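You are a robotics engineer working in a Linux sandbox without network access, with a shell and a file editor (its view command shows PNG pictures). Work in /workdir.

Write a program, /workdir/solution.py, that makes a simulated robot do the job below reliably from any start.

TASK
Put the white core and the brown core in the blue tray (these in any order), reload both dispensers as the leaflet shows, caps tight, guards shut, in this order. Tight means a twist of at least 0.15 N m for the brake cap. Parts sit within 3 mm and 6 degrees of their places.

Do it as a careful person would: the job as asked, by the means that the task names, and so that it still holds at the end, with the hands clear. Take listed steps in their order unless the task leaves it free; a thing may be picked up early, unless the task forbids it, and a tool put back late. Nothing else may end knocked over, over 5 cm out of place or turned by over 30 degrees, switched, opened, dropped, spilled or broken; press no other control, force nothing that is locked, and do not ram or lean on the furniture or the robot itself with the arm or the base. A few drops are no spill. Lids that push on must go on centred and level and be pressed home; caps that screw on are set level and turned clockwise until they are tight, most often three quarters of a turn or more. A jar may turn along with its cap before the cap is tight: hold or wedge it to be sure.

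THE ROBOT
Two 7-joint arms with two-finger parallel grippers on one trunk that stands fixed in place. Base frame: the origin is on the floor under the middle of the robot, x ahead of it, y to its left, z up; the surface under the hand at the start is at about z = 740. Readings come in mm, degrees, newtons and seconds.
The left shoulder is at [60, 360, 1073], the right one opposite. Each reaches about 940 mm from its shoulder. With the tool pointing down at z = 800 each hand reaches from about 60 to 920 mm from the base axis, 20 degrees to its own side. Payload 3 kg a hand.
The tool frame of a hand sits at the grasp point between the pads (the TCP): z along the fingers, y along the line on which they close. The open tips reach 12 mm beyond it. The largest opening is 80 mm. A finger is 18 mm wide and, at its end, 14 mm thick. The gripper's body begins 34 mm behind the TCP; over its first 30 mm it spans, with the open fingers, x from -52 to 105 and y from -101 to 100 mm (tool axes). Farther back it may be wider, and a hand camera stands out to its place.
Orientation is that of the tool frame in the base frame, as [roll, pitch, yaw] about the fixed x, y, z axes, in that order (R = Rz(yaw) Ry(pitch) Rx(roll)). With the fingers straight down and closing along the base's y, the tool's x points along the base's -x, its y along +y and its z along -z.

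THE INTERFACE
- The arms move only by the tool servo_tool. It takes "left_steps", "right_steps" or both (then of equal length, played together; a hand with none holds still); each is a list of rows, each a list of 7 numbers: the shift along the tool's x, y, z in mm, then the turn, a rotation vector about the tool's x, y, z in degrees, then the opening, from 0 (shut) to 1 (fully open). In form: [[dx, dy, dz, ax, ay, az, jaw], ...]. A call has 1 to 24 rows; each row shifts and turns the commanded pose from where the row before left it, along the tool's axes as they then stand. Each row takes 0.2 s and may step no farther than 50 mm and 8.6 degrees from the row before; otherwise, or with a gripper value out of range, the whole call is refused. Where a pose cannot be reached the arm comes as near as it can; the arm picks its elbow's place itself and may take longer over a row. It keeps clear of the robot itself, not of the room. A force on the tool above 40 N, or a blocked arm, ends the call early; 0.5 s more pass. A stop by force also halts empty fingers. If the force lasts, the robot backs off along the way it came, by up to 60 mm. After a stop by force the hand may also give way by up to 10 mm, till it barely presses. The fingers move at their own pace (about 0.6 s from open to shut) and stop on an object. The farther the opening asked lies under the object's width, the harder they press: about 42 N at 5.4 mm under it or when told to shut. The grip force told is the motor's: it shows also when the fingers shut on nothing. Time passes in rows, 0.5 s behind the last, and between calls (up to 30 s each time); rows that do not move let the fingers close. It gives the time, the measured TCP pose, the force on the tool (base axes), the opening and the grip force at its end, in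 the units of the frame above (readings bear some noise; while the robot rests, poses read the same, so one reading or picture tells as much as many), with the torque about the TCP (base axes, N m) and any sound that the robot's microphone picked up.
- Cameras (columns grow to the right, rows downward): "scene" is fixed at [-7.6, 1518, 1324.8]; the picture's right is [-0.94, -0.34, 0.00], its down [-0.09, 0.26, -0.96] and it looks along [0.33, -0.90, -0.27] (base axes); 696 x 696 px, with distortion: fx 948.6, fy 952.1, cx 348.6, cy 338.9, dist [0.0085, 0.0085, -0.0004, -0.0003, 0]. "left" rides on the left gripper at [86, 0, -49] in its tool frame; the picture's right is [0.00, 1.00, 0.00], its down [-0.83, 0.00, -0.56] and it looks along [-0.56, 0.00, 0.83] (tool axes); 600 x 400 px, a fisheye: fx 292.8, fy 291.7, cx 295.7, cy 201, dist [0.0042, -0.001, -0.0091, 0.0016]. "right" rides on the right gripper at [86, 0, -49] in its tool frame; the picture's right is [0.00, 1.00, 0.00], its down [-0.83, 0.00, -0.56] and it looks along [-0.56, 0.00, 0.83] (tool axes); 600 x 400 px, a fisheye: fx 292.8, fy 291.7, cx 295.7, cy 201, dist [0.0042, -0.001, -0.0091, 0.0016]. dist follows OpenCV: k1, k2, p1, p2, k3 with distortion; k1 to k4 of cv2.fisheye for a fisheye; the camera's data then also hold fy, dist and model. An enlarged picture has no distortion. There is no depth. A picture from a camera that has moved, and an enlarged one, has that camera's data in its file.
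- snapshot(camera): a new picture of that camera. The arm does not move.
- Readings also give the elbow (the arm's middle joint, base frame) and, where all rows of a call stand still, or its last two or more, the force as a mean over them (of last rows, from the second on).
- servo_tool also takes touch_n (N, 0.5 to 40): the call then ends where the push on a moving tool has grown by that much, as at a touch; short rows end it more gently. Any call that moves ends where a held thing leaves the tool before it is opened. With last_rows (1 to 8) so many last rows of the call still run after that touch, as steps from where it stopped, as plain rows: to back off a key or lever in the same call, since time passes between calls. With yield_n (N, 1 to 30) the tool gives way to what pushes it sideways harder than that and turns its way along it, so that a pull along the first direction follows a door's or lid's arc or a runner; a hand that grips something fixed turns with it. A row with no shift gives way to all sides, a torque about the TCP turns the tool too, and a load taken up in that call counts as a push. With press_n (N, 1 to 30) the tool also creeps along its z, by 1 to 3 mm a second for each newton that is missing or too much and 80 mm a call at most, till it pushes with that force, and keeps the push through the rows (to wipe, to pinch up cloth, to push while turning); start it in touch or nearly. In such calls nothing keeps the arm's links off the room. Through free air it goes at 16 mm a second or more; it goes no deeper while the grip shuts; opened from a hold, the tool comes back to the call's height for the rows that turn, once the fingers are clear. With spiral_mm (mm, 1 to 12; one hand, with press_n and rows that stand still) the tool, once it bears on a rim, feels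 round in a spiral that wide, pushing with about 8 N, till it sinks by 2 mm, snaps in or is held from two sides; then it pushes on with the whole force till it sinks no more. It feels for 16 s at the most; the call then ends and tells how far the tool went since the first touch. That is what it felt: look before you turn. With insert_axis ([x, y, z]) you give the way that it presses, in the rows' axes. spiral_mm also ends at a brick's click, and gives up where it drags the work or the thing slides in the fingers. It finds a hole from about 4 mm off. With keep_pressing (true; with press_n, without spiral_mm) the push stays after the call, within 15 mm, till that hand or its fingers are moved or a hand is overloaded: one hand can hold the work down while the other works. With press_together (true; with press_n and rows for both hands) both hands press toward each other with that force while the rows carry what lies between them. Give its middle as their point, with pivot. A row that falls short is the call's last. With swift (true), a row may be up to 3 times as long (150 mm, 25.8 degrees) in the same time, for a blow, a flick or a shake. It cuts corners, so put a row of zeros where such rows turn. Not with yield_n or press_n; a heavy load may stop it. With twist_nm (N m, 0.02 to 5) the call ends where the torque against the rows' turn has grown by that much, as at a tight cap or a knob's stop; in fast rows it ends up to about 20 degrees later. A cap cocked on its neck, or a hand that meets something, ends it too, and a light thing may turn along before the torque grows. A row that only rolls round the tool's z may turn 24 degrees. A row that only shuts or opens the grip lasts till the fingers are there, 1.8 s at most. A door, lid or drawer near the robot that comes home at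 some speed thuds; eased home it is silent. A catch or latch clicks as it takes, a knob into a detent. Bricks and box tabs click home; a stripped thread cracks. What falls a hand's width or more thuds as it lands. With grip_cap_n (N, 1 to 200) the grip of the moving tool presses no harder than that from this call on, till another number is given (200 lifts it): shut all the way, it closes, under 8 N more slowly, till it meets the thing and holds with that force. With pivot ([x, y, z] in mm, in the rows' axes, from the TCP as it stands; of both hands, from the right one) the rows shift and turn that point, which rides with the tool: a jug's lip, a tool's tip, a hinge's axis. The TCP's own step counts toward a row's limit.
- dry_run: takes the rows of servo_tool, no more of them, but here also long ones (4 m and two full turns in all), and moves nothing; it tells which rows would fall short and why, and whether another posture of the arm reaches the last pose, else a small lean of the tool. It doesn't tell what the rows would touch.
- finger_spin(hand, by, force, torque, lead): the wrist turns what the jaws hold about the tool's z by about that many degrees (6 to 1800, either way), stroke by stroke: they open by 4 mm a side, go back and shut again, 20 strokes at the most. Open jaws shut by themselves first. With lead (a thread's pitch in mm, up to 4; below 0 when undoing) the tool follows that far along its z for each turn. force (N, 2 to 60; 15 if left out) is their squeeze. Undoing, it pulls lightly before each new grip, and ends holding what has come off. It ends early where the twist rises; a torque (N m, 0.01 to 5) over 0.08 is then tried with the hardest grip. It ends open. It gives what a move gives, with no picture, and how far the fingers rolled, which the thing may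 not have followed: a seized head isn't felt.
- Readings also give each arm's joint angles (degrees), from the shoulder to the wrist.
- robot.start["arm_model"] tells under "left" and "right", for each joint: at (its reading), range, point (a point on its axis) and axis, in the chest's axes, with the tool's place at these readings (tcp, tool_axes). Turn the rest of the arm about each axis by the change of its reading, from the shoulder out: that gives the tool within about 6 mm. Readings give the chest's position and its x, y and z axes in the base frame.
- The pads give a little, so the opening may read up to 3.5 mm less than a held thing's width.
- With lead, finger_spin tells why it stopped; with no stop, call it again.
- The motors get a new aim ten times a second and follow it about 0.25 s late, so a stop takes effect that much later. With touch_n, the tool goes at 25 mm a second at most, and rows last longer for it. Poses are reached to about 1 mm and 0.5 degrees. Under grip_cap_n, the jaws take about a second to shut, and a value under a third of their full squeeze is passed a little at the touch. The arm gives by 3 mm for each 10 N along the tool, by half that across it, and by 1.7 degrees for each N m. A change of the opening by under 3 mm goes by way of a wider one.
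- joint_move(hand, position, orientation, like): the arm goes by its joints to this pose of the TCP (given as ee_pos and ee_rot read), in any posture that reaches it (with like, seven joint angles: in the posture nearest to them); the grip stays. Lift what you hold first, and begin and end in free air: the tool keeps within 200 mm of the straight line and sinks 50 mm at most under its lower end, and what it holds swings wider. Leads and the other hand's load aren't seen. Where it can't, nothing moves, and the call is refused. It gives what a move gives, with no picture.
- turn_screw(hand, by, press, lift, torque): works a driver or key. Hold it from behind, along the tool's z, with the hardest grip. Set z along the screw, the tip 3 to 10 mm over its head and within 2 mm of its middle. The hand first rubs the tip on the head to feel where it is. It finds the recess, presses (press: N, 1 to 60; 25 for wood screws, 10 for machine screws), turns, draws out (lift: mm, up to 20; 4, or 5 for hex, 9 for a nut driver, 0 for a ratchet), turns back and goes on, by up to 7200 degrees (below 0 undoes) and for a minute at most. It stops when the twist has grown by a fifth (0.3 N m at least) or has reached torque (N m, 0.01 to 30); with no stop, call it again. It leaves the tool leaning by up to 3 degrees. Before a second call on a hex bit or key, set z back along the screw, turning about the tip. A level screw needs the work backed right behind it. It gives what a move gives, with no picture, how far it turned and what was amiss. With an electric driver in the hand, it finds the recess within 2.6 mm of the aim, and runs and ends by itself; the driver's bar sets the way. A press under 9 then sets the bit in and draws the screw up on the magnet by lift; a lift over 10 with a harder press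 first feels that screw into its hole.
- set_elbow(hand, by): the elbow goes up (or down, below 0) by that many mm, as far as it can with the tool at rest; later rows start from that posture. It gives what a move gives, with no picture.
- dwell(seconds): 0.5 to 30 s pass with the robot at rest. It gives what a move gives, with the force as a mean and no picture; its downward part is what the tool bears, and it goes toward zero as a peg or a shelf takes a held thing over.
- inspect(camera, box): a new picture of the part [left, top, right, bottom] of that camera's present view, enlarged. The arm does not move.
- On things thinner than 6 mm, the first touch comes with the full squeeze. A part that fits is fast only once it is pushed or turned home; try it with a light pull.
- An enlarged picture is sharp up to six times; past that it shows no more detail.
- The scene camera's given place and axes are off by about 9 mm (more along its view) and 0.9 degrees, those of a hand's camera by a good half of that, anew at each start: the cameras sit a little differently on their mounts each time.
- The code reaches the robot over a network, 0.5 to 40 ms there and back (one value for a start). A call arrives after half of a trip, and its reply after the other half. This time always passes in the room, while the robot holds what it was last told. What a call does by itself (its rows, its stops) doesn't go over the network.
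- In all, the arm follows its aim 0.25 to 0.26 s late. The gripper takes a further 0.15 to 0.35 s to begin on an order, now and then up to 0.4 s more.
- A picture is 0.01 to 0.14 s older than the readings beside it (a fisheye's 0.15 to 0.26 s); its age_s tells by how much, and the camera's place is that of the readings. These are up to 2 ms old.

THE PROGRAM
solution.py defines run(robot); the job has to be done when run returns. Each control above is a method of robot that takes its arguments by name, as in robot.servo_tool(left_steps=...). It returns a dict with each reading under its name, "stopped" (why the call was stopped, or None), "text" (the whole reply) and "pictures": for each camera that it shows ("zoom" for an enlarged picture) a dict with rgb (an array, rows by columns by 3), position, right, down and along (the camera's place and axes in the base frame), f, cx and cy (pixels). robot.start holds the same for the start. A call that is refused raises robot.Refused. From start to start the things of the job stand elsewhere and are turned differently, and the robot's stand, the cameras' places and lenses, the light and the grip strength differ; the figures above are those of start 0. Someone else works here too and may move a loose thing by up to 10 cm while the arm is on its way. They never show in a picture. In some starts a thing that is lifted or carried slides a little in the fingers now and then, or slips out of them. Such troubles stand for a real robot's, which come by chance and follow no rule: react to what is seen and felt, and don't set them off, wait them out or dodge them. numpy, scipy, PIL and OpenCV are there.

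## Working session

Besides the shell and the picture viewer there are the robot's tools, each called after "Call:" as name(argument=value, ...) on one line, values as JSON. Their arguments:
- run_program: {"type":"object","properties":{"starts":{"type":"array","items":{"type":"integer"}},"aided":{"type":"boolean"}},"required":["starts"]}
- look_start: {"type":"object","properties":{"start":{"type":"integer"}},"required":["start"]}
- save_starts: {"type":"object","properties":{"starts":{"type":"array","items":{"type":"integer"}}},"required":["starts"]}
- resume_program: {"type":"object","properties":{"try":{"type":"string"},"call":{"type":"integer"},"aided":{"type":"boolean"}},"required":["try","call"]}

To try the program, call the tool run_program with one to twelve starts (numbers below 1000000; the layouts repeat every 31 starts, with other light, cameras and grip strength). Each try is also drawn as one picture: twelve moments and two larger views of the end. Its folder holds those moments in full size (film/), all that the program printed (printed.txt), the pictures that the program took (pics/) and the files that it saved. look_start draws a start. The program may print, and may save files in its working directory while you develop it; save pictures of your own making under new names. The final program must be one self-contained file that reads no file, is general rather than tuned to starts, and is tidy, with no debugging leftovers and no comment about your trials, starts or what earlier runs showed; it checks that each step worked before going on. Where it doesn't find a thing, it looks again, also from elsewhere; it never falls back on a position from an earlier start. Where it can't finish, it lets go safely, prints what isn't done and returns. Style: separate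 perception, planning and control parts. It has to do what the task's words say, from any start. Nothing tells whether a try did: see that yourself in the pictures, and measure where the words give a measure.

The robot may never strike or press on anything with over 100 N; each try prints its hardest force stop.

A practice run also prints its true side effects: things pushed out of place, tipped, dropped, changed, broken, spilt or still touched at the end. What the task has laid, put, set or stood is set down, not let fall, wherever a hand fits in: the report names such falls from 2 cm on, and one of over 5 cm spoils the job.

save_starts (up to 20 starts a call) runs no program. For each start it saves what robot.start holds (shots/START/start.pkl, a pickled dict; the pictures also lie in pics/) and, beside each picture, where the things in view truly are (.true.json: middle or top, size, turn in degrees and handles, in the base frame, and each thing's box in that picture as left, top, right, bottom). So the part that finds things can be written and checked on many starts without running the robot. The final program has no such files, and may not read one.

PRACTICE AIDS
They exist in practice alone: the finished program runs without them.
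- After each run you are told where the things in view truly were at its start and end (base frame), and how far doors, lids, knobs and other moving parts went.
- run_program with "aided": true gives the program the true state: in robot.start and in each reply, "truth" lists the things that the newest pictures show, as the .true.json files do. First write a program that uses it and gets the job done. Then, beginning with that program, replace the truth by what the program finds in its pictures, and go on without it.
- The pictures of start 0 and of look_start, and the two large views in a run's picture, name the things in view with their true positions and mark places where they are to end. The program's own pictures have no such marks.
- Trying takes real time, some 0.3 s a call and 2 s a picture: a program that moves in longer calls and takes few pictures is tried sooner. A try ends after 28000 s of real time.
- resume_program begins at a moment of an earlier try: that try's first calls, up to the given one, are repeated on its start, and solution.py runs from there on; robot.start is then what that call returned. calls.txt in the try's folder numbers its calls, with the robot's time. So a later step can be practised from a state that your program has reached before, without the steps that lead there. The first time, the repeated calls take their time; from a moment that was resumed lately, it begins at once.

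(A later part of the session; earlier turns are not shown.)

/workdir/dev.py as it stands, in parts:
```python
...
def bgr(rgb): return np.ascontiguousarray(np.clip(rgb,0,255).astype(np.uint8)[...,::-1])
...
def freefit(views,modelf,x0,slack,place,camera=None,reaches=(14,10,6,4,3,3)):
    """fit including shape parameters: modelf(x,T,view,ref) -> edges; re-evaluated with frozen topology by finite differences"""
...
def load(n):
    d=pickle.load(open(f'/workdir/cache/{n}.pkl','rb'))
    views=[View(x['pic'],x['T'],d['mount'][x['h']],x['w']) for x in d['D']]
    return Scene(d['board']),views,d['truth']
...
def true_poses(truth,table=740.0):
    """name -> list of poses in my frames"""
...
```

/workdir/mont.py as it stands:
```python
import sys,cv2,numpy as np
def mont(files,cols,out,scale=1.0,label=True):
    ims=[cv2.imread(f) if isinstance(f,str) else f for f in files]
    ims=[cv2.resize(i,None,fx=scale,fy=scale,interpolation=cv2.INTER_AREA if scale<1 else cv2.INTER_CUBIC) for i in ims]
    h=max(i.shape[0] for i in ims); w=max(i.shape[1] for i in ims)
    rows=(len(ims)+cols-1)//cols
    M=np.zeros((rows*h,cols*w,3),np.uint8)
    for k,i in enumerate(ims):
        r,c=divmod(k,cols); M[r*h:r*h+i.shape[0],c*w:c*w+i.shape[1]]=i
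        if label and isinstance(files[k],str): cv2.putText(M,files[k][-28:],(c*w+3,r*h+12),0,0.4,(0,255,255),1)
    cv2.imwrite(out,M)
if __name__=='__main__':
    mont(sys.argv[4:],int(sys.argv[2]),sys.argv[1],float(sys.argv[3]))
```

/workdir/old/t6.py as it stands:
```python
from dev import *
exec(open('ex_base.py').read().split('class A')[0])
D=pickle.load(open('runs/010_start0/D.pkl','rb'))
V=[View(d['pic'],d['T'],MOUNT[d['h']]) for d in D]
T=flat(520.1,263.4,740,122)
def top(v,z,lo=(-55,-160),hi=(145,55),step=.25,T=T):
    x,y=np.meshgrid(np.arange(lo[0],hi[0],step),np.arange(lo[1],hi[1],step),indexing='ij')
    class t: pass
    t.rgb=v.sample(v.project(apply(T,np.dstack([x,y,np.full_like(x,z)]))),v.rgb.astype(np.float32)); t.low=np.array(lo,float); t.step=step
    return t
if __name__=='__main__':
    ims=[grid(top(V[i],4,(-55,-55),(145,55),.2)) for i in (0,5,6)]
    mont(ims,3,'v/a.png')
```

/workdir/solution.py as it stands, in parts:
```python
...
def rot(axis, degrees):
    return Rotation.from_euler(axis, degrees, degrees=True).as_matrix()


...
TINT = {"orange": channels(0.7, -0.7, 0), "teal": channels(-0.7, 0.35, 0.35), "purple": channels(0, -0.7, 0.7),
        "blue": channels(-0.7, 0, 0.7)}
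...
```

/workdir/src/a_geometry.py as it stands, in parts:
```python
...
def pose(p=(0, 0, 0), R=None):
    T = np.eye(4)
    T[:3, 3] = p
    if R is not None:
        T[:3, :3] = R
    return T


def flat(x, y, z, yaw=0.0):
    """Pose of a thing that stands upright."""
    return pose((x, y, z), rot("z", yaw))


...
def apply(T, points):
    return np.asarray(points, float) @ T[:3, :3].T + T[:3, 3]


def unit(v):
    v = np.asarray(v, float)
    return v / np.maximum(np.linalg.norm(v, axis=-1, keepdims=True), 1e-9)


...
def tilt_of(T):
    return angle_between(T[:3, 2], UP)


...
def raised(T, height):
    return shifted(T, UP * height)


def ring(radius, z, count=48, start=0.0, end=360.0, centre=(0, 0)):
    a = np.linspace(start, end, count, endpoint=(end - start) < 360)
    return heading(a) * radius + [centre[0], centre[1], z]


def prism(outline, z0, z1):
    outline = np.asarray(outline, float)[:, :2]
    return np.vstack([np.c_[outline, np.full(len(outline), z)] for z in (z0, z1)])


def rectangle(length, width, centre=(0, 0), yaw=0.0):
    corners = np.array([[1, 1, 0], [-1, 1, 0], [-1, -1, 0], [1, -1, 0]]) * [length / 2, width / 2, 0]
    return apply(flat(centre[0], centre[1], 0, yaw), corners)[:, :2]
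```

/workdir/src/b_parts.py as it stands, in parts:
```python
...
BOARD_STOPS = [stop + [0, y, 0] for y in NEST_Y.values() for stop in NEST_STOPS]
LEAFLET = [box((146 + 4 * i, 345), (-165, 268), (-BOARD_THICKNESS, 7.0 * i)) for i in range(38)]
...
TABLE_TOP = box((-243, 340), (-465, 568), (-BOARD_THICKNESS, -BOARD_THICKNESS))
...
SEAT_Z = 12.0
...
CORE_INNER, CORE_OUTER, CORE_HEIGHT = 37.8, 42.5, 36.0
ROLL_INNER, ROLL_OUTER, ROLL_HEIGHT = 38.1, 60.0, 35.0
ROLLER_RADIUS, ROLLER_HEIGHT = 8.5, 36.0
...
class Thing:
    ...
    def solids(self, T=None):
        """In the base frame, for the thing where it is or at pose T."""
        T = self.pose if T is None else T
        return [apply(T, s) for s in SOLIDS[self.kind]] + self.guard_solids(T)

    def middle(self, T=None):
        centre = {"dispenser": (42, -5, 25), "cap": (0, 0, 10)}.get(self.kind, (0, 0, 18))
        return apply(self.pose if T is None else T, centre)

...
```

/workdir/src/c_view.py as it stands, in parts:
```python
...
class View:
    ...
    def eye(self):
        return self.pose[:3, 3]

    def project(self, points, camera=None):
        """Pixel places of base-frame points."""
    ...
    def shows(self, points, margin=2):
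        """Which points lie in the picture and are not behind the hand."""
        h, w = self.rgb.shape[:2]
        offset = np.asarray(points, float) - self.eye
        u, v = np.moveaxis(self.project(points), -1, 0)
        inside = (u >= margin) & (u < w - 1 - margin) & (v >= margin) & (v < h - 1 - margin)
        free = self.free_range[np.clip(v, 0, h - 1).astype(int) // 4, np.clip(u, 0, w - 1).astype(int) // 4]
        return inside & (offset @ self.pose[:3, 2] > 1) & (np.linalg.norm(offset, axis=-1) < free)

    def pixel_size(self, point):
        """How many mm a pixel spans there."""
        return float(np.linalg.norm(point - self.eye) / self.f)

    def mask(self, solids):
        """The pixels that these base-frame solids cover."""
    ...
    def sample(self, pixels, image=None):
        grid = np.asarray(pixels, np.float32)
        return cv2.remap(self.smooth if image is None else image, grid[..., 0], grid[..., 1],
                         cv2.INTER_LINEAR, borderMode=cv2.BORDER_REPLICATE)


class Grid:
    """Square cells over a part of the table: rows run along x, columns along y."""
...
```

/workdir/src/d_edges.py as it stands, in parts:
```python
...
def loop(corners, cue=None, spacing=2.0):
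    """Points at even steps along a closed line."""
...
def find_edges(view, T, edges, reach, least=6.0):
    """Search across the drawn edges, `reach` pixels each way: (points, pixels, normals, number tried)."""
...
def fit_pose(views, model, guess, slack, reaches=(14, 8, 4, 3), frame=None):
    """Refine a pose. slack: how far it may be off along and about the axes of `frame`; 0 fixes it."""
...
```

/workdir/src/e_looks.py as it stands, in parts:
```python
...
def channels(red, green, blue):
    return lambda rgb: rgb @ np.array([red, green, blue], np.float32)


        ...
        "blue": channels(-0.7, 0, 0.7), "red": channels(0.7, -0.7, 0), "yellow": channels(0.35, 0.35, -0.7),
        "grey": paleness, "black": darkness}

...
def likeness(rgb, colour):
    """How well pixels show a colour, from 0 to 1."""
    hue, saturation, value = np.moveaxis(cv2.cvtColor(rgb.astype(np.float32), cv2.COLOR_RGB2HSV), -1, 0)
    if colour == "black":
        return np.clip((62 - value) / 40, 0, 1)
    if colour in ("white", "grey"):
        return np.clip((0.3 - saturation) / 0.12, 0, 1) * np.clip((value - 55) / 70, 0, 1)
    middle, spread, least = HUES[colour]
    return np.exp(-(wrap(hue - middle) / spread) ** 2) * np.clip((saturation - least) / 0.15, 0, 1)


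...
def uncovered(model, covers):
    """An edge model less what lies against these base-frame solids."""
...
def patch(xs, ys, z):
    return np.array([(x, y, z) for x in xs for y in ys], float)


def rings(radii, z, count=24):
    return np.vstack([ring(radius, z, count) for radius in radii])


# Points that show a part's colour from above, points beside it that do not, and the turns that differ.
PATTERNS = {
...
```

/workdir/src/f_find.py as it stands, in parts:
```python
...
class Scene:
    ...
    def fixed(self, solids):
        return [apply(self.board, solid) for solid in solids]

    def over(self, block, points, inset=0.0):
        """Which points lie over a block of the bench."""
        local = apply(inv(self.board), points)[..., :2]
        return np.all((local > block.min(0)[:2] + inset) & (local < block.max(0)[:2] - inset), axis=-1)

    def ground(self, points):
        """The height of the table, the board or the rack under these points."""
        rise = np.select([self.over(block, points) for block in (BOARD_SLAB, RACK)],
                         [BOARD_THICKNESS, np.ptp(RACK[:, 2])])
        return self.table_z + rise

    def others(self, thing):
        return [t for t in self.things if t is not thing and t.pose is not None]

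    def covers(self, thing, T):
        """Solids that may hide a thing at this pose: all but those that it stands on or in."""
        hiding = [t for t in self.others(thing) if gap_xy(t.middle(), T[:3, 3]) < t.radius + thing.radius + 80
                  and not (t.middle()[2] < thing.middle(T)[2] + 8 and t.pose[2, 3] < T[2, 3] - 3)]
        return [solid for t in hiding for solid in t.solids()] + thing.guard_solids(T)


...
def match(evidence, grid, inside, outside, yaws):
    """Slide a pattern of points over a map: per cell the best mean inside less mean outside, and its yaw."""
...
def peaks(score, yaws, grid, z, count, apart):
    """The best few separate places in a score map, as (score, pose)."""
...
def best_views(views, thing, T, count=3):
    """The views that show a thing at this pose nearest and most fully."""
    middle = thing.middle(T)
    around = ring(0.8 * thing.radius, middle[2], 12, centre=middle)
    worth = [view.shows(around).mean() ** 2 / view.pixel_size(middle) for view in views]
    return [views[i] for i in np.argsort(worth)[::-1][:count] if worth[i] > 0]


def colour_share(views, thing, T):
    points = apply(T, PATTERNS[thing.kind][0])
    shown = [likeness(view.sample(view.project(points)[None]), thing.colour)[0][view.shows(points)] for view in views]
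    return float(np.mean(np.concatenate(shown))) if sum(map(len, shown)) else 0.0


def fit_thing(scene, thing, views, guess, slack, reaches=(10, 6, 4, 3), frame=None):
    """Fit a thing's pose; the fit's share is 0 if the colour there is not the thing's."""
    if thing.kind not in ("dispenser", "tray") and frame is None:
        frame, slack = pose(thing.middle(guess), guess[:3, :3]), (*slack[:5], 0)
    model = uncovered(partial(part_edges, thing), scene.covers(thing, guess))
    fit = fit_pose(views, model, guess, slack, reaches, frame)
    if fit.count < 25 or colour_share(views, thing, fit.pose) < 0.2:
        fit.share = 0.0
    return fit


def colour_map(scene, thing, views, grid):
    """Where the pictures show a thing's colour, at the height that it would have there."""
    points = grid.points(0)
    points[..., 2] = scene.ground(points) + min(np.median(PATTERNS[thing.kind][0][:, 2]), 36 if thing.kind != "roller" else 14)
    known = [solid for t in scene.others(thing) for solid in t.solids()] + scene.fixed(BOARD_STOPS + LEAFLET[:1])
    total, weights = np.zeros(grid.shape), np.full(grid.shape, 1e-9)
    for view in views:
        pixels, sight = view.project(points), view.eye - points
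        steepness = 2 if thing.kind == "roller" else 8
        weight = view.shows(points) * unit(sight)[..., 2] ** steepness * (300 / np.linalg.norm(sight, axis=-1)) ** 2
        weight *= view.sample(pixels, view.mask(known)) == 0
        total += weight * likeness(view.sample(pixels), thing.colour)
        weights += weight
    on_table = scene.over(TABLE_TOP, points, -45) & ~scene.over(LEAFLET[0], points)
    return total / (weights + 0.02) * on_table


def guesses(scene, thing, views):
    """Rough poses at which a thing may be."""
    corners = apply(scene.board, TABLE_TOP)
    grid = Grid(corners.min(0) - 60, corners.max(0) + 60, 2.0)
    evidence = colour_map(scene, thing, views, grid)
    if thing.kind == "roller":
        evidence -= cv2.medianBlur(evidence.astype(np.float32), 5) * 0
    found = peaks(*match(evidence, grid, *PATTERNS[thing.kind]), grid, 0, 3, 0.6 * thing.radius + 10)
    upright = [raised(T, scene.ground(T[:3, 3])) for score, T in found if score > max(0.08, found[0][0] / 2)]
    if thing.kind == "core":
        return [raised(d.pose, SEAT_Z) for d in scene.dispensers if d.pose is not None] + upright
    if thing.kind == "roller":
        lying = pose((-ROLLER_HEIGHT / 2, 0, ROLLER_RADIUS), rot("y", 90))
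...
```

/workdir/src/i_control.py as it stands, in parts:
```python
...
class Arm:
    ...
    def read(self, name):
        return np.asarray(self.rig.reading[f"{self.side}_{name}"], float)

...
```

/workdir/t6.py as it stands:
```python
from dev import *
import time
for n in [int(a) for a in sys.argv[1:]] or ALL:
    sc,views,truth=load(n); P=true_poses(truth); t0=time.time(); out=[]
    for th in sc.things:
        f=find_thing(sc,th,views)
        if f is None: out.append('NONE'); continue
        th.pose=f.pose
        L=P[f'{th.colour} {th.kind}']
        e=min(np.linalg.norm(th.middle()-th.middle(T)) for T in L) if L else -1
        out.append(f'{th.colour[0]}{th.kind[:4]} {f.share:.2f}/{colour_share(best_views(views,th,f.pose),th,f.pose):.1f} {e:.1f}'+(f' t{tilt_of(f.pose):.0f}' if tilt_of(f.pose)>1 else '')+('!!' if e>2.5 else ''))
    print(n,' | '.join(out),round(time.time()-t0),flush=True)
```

View /workdir/v/s.png

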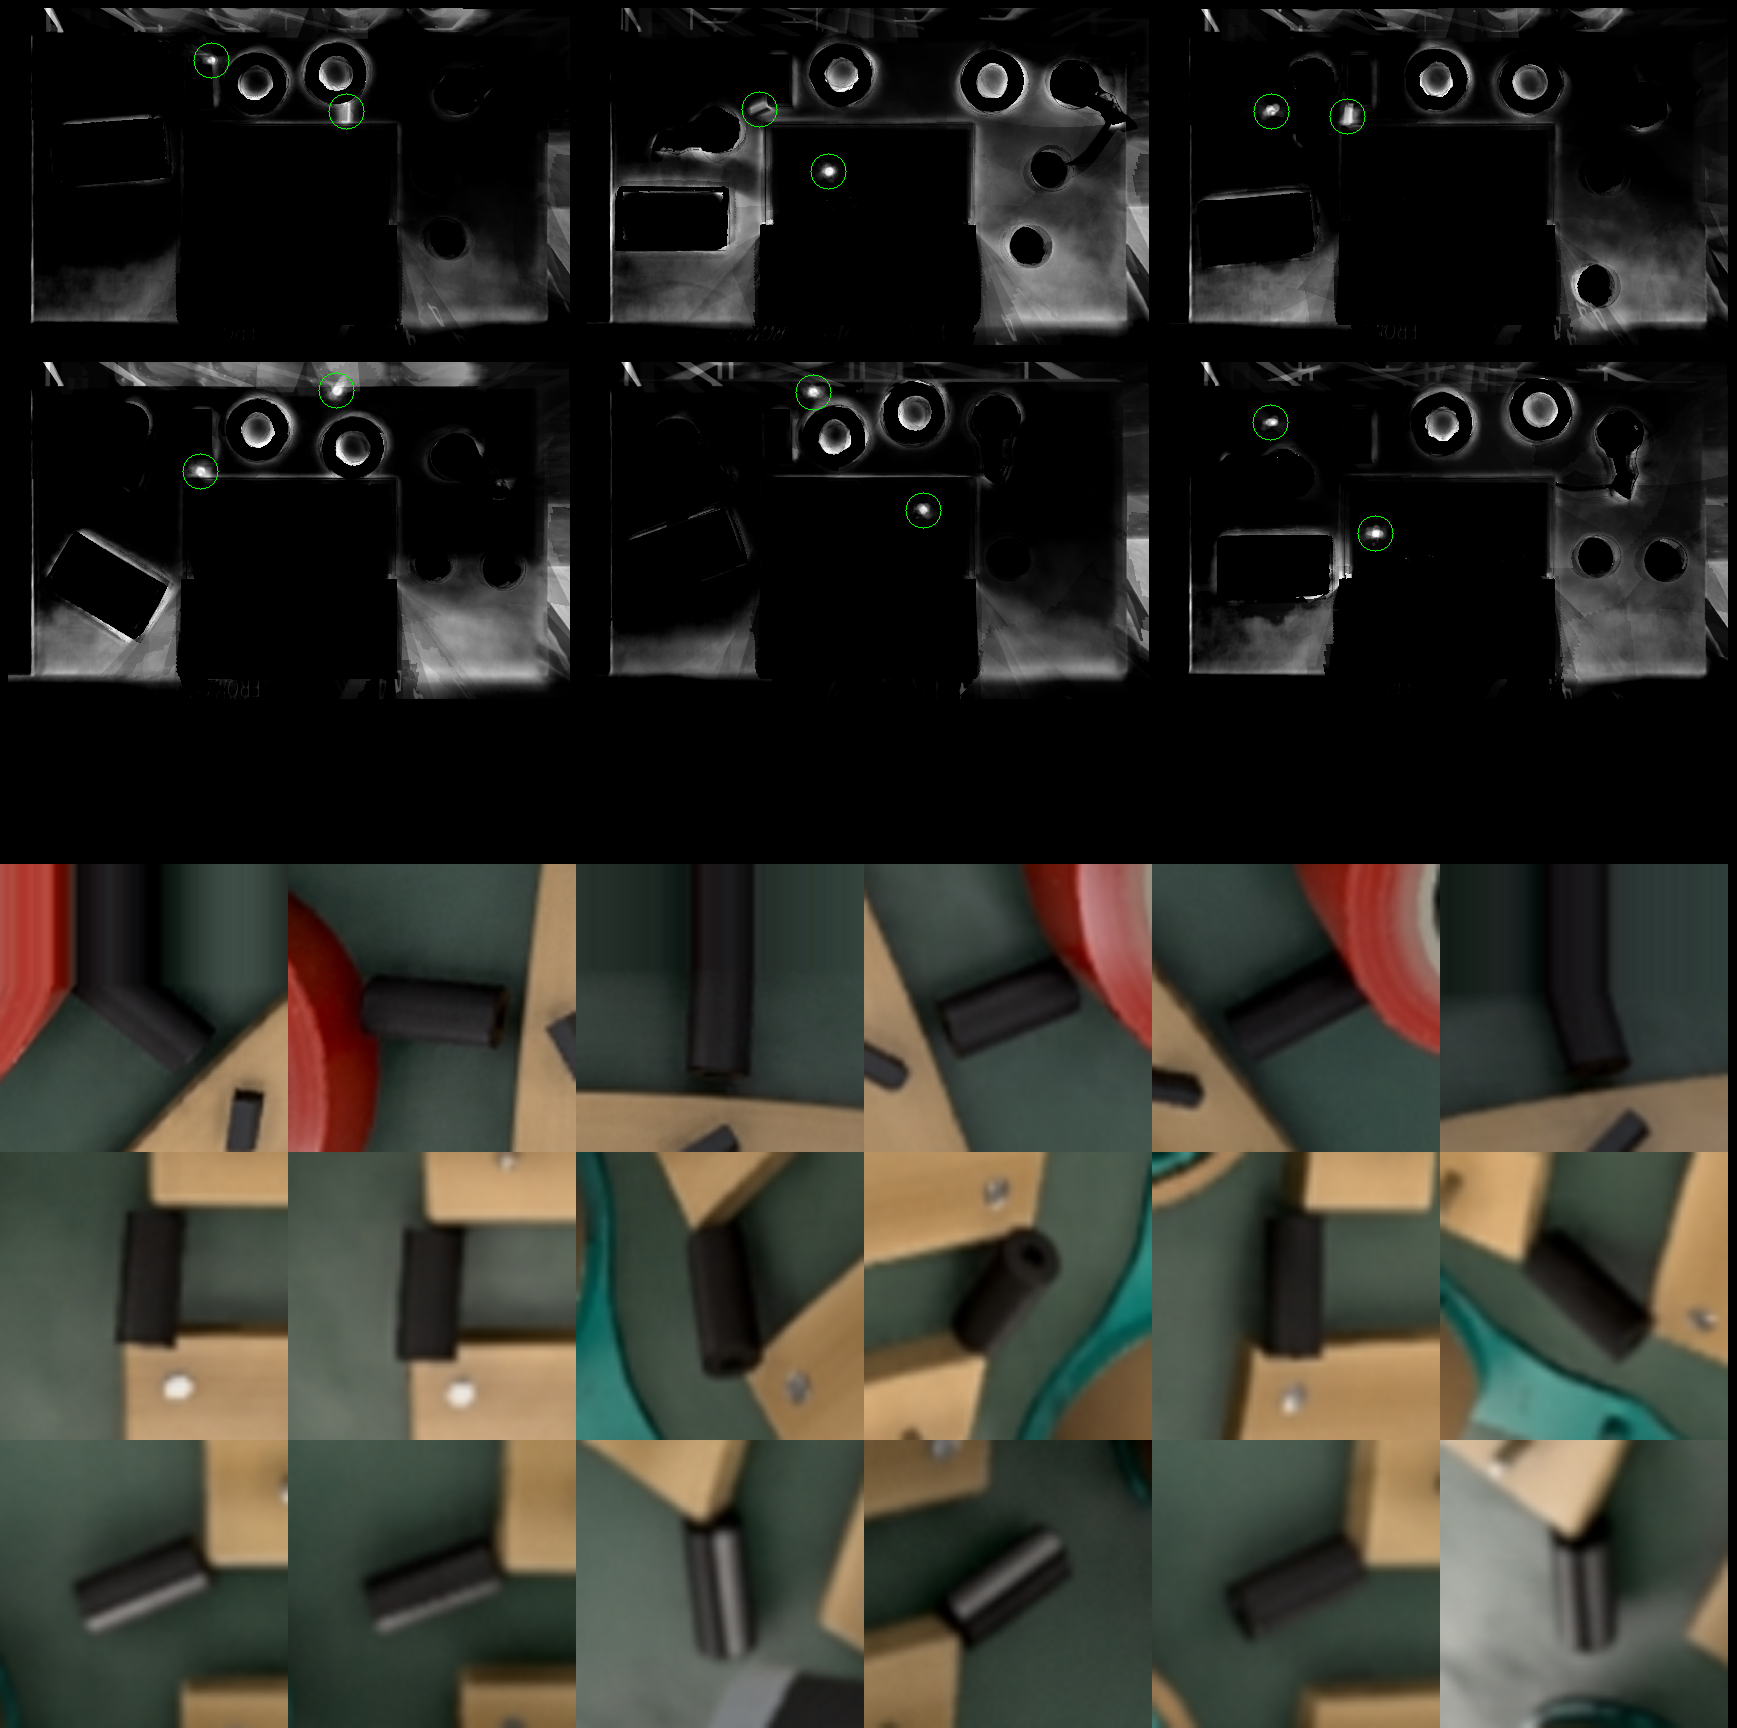

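```bash
cd /workdir; python - <<'E'
s=open('src/e_looks.py').read()
s=s.replace('"grey": paleness, "black": darkness}','"grey": paleness, "black": channels(0.42, -1.84, 0.42)}')
s=s.replace('''        return np.clip((62 - value) / 40, 0, 1)
''','''        green, warm = (channels(*mix)(rgb) / (rgb.mean(-1) + 20) for mix in ((-0.5, 1, -0.5), (1, 0, -1)))
        return np.clip((0.11 - green) / 0.08, 0, 1) * np.clip((0.6 - np.abs(warm)) / 0.2, 0, 1) * np.clip((125 - value) / 80, 0, 1)
''')
a=s.index('# Points that show')
s=s[:a]+'''class Pattern:
    """Points that show a part's colour from above, points beside it that do not, and the turns that differ."""

    def __init__(self, inside, outside, yaws=(0,), resting=np.eye(4)):
        self.inside, self.outside, self.yaws, self.resting = inside, outside, yaws, resting


ON_ITS_SIDE = pose((-ROLLER_HEIGHT / 2, 0, ROLLER_RADIUS), rot("y", 90))
PATTERNS = {
    "dispenser": [Pattern(np.vstack([rings((14, 28), 12, 12), patch(range(52, 81, 7), (-16, -5, 6), 4),
                                     patch((95, 102), (-2, 4), 4), patch((115, 119), (-16, -12), 50)]),
                          np.vstack([ring(58, 0, 16, 50, 310), patch(range(60, 121, 12), (-42, 32), 0)]),
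                          range(0, 360, 6))],
    "core": [Pattern(ring(40.2, CORE_HEIGHT), rings((31, 50), CORE_HEIGHT))],
    "roll": [Pattern(rings((50, 56), ROLL_HEIGHT), rings((25, 70), ROLL_HEIGHT))],
    "cap": [Pattern(rings((24, 37), 3), ring(52, 3))],
    "tray": [Pattern(patch(range(-100, 101, 10), range(-50, 51, 10), 15),
                     loop(prism(rectangle(245, 145), 15, 15)[:4], spacing=8).points, range(0, 180, 5))],
    "roller": [Pattern(np.vstack([ring(4, z, 6) for z in (8, 18, 28)]), ring(20, 18)),
               Pattern(patch(range(-14, 15, 4), (-5, 0, 5), 10),
                       loop(prism(rectangle(50, 30), 10, 10)[:4], spacing=4).points, range(0, 180, 15), ON_ITS_SIDE)],
}
'''
open('src/e_looks.py','w').write(s)
s=open('src/f_find.py').read()
s=s.replace("PATTERNS[thing.kind][0])\n    shown","PATTERNS[thing.kind][0].inside)\n    shown")
a=s.index('def fit_thing')
s=s[:a]+'''def fit_thing(scene, thing, views, guess, slack, reaches=(10, 6, 4, 3), frame=None):
    """Fit a thing's pose; the fit's share is cut where the colour there is not the thing's."""
    if thing.kind not in ("dispenser", "tray") and frame is None:
        frame, slack = pose(thing.middle(guess), guess[:3, :3]), (*slack[:5], 0)
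    model = uncovered(partial(part_edges, thing), scene.covers(thing, guess))
    fit = fit_pose(views, model, guess, slack, reaches, frame)
    fit.share *= min(1.0, fit.count / 50) * min(1.0, colour_share(views, thing, fit.pose) / 0.4)
    return fit


def colour_map(scene, thing, views, grid, height):
    """Where the pictures show a thing's colour at this height over the ground, outside of known things."""
    points = grid.points(0)
    points[..., 2] = scene.ground(points) + height
    known = [solid for t in scene.others(thing) for solid in t.solids()] + scene.fixed(BOARD_STOPS)
    total, weights = np.zeros(grid.shape), np.zeros(grid.shape)
    for view in views:
        pixels, sight = view.project(points), view.eye - points
        steepness = 2 if thing.kind == "roller" else 8
        weight = view.shows(points) * unit(sight)[..., 2] ** steepness * (300 / np.linalg.norm(sight, axis=-1)) ** 2
        weight *= view.sample(pixels, view.mask(known)) == 0
        total += weight * view.sample(pixels, likeness(view.smooth, thing.colour).astype(np.float32))
        weights += weight
    return total / (weights + 0.02) * ~scene.over(LEAFLET[0], points)


def guesses(scene, thing, views):
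    """Rough poses at which a thing may be."""
    corners = apply(scene.board, TABLE_TOP)
    grid = Grid(corners.min(0) - 60, corners.max(0) + 60, 2.0)
    on_table = scene.over(TABLE_TOP, grid.points(0))
    found = [raised(d.pose, SEAT_Z) for d in scene.dispensers if d.pose is not None and thing.kind == "core"]
    for pattern in PATTERNS[thing.kind]:
        evidence = colour_map(scene, thing, views, grid, np.median(pattern.inside[:, 2]))
        score, yaws = match(evidence, grid, pattern.inside, pattern.outside, pattern.yaws)
        best = peaks(score * on_table, yaws, grid, 0, 4, 0.6 * thing.radius + 10)
        found += [raised(T, scene.ground(T[:3, 3])) @ pattern.resting
                  for value, T in best if value > max(0.06, best[0][0] / 2)]
    return found


def find_thing(scene, thing, views):
    """The best fit of a thing anywhere in these views, or None."""
    fits = []
    for guess in guesses(scene, thing, views):
        near = best_views(views, thing, guess, 4)
        if near:
            lying = tilt_of(guess) > 45
            fit = fit_thing(scene, thing, near, guess, (5, 8, 8, 20, 15, 0) if lying else (8, 8, 0, 0, 0, 8))
            fits.append(fit)
    best = max(fits, key=lambda fit: fit.share, default=None)
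    return best
'''
open('src/f_find.py','w').write(s)
s=open('src/c_view.py').read()
s=s.replace('''        u, v = np.moveaxis(self.project(points), -1, 0)
''','''        u, v = np.moveaxis(self.project(points), -1, 0)
''')
open('src/c_view.py','w').write(s)
E
export OMP_NUM_THREADS=1 OPENBLAS_NUM_THREADS=1; (python t6.py 0 1 2 3 4 5 6 7 > o1 &  python t6.py 8 9 10 11 12 13 21 30 > o2; wait); cat o1 o2
```

```text
0 tdisp 0.61/0.6 1.0 | odisp 0.76/0.8 0.7 | wcore 0.92/1.0 0.7 | bcore 0.87/0.8 0.7 | rroll 0.87/1.0 1.0 | yroll 0.93/0.8 0.6 | btray 0.63/1.0 1.1 | gcap 0.92/0.9 0.4 | gcap 0.91/1.0 0.9 | broll 0.95/1.0 1.3 | broll 0.73/1.0 6.1 t92!! 26
1 tdisp 0.69/0.6 1.3 | odisp 0.77/0.7 0.7 | wcore 0.86/1.0 0.6 | bcore 0.82/0.6 0.6 | rroll 0.91/1.0 1.0 | yroll 0.89/0.8 0.8 | btray 0.59/1.0 1.9 | gcap 0.92/0.9 0.6 | gcap 0.85/0.7 1.2 | broll 1.00/1.0 0.7 t178 | broll 0.97/1.0 0.7 26
2 tdisp 0.59/0.7 1.4 | odisp 0.72/0.6 1.8 | wcore 0.87/1.0 2.0 | bcore 0.77/0.9 1.5 | rroll 0.94/0.7 1.7 | yroll 0.79/0.9 1.6 | btray 0.73/0.9 1.7 | gcap 0.91/1.0 1.5 | gcap 0.89/1.0 1.4 | broll 0.96/0.7 1.3 | broll 0.91/1.0 1.4 26
3 tdisp 0.68/0.6 0.4 | odisp 0.71/0.8 1.0 | wcore 0.92/1.0 0.6 | bcore 0.90/0.5 0.3 | rroll 0.82/0.8 0.3 | yroll 0.79/0.8 0.5 | btray 0.72/1.0 2.2 | gcap 0.98/0.7 1.0 | gcap 0.82/0.9 0.9 | broll 0.98/1.0 0.6 | broll 0.87/1.0 0.7 26
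4 tdisp 0.65/0.6 1.2 | odisp 0.69/0.6 1.0 | wcore 0.79/0.4 518.5!! | bcore 0.93/1.0 0.8 | rroll 0.75/0.9 0.6 | yroll 0.83/0.9 0.7 | btray 0.76/1.0 2.9!! | gcap 0.88/0.6 1.6 | gcap 0.87/1.0 0.8 | broll 0.87/1.0 0.7 | broll 0.71/0.8 0.8 25
5 tdisp 0.62/0.6 0.3 | odisp 0.71/0.7 0.1 | wcore 0.86/0.9 0.5 | bcore 0.85/0.8 0.3 | rroll 0.92/0.9 0.3 | yroll 0.85/0.8 0.3 | btray 0.65/0.9 1.7 | gcap 0.94/0.8 0.4 | gcap 0.93/0.9 0.5 | broll 0.95/0.7 0.8 | broll 0.95/1.0 1.1 24
6 tdisp 0.60/0.8 0.7 | odisp 0.77/0.7 0.5 | wcore 0.83/0.7 490.2!! | bcore 0.93/0.9 0.5 | rroll 0.72/0.9 0.6 | yroll 0.96/0.9 0.5 | btray 0.61/1.0 1.8 | gcap 0.94/1.0 0.8 | gcap 0.94/0.8 0.6 | broll 1.00/0.9 0.8 | broll 0.98/0.9 0.8 26
7 tdisp 0.63/0.8 1.6 | odisp 0.73/0.5 1.1 | wcore 0.84/0.9 516.8!! | bcore 0.84/1.0 1.2 | rroll 0.76/0.9 1.2 | yroll 0.93/0.8 1.4 | btray 0.66/0.9 1.9 | gcap 0.94/1.0 1.1 | gcap 0.90/0.8 1.4 | broll 0.98/1.0 1.0 t178 | broll 0.97/0.9 0.9 24
8 tdisp 0.74/0.7 0.5 | odisp 0.71/0.7 0.9 | wcore 0.90/1.0 0.8 | bcore 0.94/1.0 0.3 | rroll 0.79/0.9 0.5 | yroll 0.85/0.9 0.6 | btray 0.67/0.8 1.6 | gcap 0.81/0.6 1.5 | gcap 0.83/0.4 1.8 | broll 1.00/1.0 0.9 | broll 0.99/0.9 0.8 26
9 tdisp 0.60/0.7 1.1 | odisp 0.78/0.8 1.0 | wcore 0.92/1.0 1.3 | bcore 0.81/0.8 0.8 | rroll 0.85/1.0 0.8 | yroll 0.84/0.8 1.0 | btray 0.60/0.9 2.5!! | gcap 0.94/1.0 0.8 | gcap 0.84/0.8 2.0 | broll 0.97/0.8 0.8 | broll 0.92/0.9 0.7 25
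10 tdisp 0.59/0.5 0.4 | odisp 0.71/0.6 0.9 | wcore 0.85/0.7 160.6!! | bcore 0.88/0.8 0.2 | rroll 0.98/0.9 0.7 | yroll 0.80/0.9 0.5 | btray 0.66/0.9 1.5 | gcap 0.96/0.7 0.4 | gcap 0.94/0.5 0.6 | broll 0.96/1.0 1.0 | broll 0.74/0.9 0.9 t90 26
11 tdisp 0.68/0.5 0.8 | odisp 0.81/0.6 0.5 | wcore 0.93/0.7 312.3!! | bcore 0.91/1.0 0.5 | rroll 0.98/1.0 0.6 | yroll 0.88/1.0 0.7 | btray 0.62/1.0 2.7!! | gcap 0.95/1.0 1.1 | gcap 0.94/1.0 0.6 | broll 1.00/1.0 1.2 | broll 0.99/0.9 1.0 27
12 tdisp 0.61/0.5 0.9 | odisp 0.75/0.7 0.5 | wcore 0.88/1.0 0.3 | bcore 0.89/1.0 0.7 | rroll 0.91/0.9 0.8 | yroll 0.89/1.0 0.4 | btray 0.67/0.8 0.3 | gcap 0.94/0.9 0.6 | gcap 0.92/0.6 0.5 | broll 1.00/1.0 0.6 | broll 0.98/0.9 0.4 25
13 tdisp 0.67/0.8 0.7 | odisp 0.77/0.8 1.5 | wcore 0.97/1.0 0.9 | bcore 0.83/0.9 0.4 | rroll 0.91/0.9 0.5 | yroll 0.89/0.9 0.2 | btray 0.56/1.0 2.2 | gcap 0.95/0.9 0.7 | gcap 0.91/1.0 1.1 | broll 0.88/0.9 0.5 | broll 0.84/1.0 0.9 26
21 tdisp 0.72/0.7 1.3 | odisp 0.83/0.7 1.0 | wcore 0.92/1.0 1.1 | bcore 0.85/0.7 0.5 | rroll 0.88/1.0 0.9 | yroll 0.89/0.8 0.3 | btray 0.75/1.0 1.4 | gcap 0.93/1.0 0.6 | gcap 0.89/1.0 1.4 | broll 0.96/1.0 0.3 | broll 0.95/0.8 0.7 25
30 tdisp 0.59/0.8 1.1 | odisp 0.82/0.8 1.5 | wcore 0.83/0.7 1.4 | bcore 0.72/0.8 1.3 | rroll 0.94/0.9 1.2 | yroll 0.90/0.9 1.3 | btray 0.75/1.0 2.5!! | gcap 0.89/1.0 1.1 | gcap 0.80/0.6 1.7 | broll 0.74/1.0 1.4 t67 | broll 0.67/0.7 1.2 26
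```

```bash
cd /workdir; cat >> dev.py <<'E'
def crop(view,model,T,p,rad,size=400,reach=3):
    u=view.project(p); h=rad/view.pixel_size(p); k=size/(2*h)
    M=np.array([[k,0,size/2-k*u[0]],[0,k,size/2-k*u[1]]])
    im=cv2.warpAffine(bgr(view.rgb),M,(size,size),flags=cv2.INTER_CUBIC)
    for e in model(T,view):
        if not len(e.points): continue
        P=apply(T,e.points)
        for q in view.project(P)[view.shows(P)]: cv2.circle(im,tuple(int(v) for v in np.round((M@[*q,1])*8)),7,(255,0,255),-1,cv2.LINE_AA,3)
        for q in find_edges(view,T,e,reach)[1]: cv2.circle(im,tuple(int(v) for v in np.round((M@[*q,1])*8)),5,(0,255,255),-1,cv2.LINE_AA,3)
    return im
def model_of(sc,th,T): return uncovered(partial(part_edges,th),sc.covers(th,T))
E
cat > t8.py <<'E'
from dev import *
sc,views,truth=load(0); P=true_poses(truth); ims=[]
for th in sc.things:
    if th.kind!='roller':
        L=P[f'{th.colour} {th.kind}']; th.pose=L[1 if th is sc.caps[1] and len(L)>1 else 0]
for th in (sc.dispensers[0],sc.dispensers[1],sc.tray):
    vs=best_views(views,th,th.pose,4); f=fit_thing(sc,th,vs,th.pose,(8,8,0,0,0,8)); print(f.share)
    for v in vs[:3 if th is sc.tray else 2]: ims.append(crop(v,model_of(sc,th,f.pose),f.pose,th.middle(),th.radius+5,480))
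th=sc.rollers[0]; T=flat(562,32,740,-2)@ON_ITS_SIDE; vs=best_views(views,th,T,4); f=fit_thing(sc,th,vs,T,(5,8,8,20,15,0)); print(f.share,th.middle(f.pose))
for v in vs: ims.append(crop(v,model_of(sc,th,f.pose),f.pose,th.middle(T),35,480))
mont(ims,4,'v/s.png')
E
python t8.py
```

```text
0.9233576642335767
0.930921052631579
0.6239168110918544
0.7613168724279835 [567.89  31.15 748.47]
```

View /workdir/v/s.png

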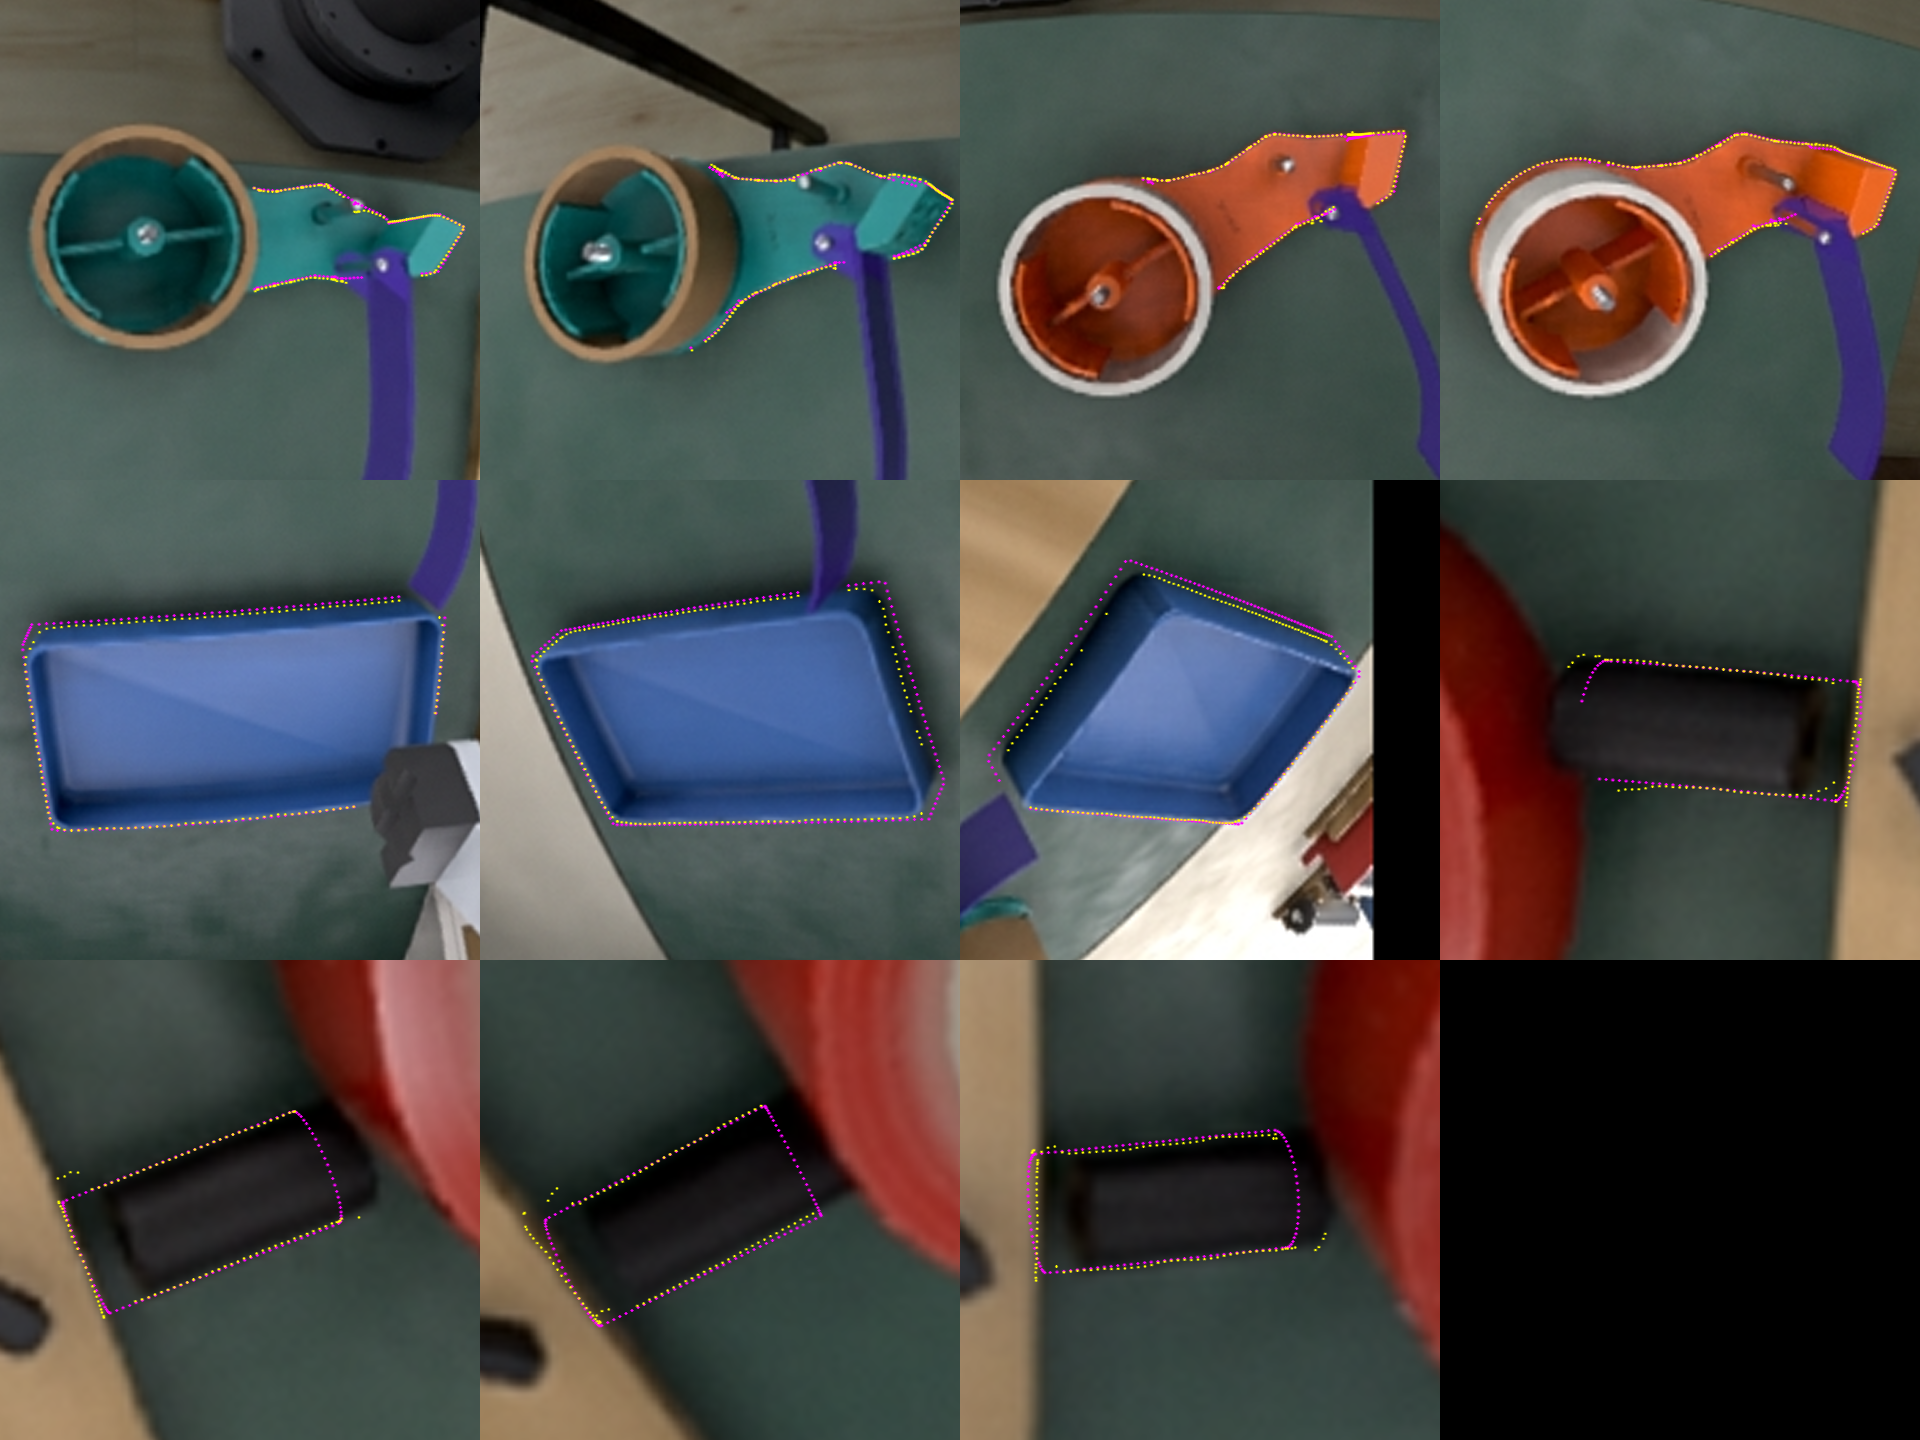

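```bash
cd /workdir; cat > t9.py <<'E'
from dev import *
for n in (0,1,9,13):
    sc,views,truth=load(n); P=true_poses(truth); T0=P['blue tray'][0]
    vs=best_views(views,sc.tray,T0,6)
    def rr(L,W,r,z): return np.vstack([ring(r,z,4,a,a+90,centre=(sx*(L/2-r),sy*(W/2-r))) for a,sx,sy in((0,1,1),(90,-1,1),(180,-1,-1),(270,1,-1))])
    vf=lambda x:np.vstack([rr(x[3],x[4],x[8],x[7]),rr(x[5],x[6],x[8],0)])
    x=freefit(vs,lambda v:[(vf,'hull',TINT['blue'])],np.array([0,0,0,215,115,208,108,30,8.]),[3,3,2,5,5,8,8,3,4],lambda x,v:T0@flat(x[0],x[1],0,x[2]),reaches=(6,4,3))
    print(x)
E
python t9.py | grep '\['
```

```text
[  0.01   0.34   0.4  216.15 116.71 203.68 109.81  28.78  11.05]
[  1.06  -0.91  -0.28 213.76 115.28 211.49 106.26  30.36   8.38]
[  0.22   1.83   0.   216.32 113.85 202.37 108.16  28.51   7.21]
[  0.15  -0.98   0.28 215.06 115.16 208.78 105.06  30.04  10.43]
```

```bash
cd /workdir; cat > t10.py <<'E'
from dev import *
ims=[]
for r in ('010','012','015','016','020','021'):
    D=pickle.load(open(f'runs/{r}_start0/D.pkl','rb'))
    print(r,[(i,d['tag'],round(d['w'])) for i,d in enumerate(D)])
    for i,d in enumerate(D):
        if d['w']<32 and d['w']>8 and len(ims)<20:
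            im=cv2.resize(bgr(d['pic']['rgb']),(330,330)); cv2.putText(im,f"{r}.{i} {d['tag']}",(3,15),0,.5,(0,255,255),1); ims.append(im)
mont(ims,5,'v/s.png')
E
python t10.py
```

```text
010 [(0, 'disp', 80), (1, 'disp', 80), (2, 'disp', 80), (3, 'disp', 80), (4, 'disp', 80), (5, 'disp', 80), (6, 'disp', 80), (7, 'hub', 80), (8, 'hub', 80), (9, 'hover disp', 24), (10, 'held disp', 13), (11, 'held disp', 14), (12, 'placed', 24)]
012 [(0, 'teal with core', 13), (1, 'tray', 13), (2, 'teal', 13), (3, 'teal', 13), (4, 'teal', 13), (5, 'held teal', 13), (6, 'placed', 24), (7, 'placed', 24), (8, 'placed', 24)]
015 [(0, 'leaflet', 80), (1, 'unseated', 80), (2, 'leaflet', 80), (3, 'pin', 80), (4, 'pin', 80), (5, 'pin', 80), (6, 'roller', 80), (7, 'roller', 80), (8, 'hover roller', 28), (9, 'held roller', 16), (10, 'over pin', 16), (11, 'on pin', 16)]
016 [(0, 'roller on', 24), (1, 'roll', 24), (2, 'hover roll', 34), (3, 'held roll', 22), (4, 'over hub', 22), (5, 'roll on', 28), (6, 'cap', 80), (7, 'held cap', 29), (8, 'over stud', 29), (9, 'on stud', 29)]
020 [(0, 'shut', 0), (1, 'lying', 44), (2, 'lying', 44), (3, 'lying', 44)]
021 [(0, 'held lying', 15), (1, 'giver', 15), (2, 'receiver', 32), (3, 'receiver in', 32), (4, 'held roller', 15)]
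```

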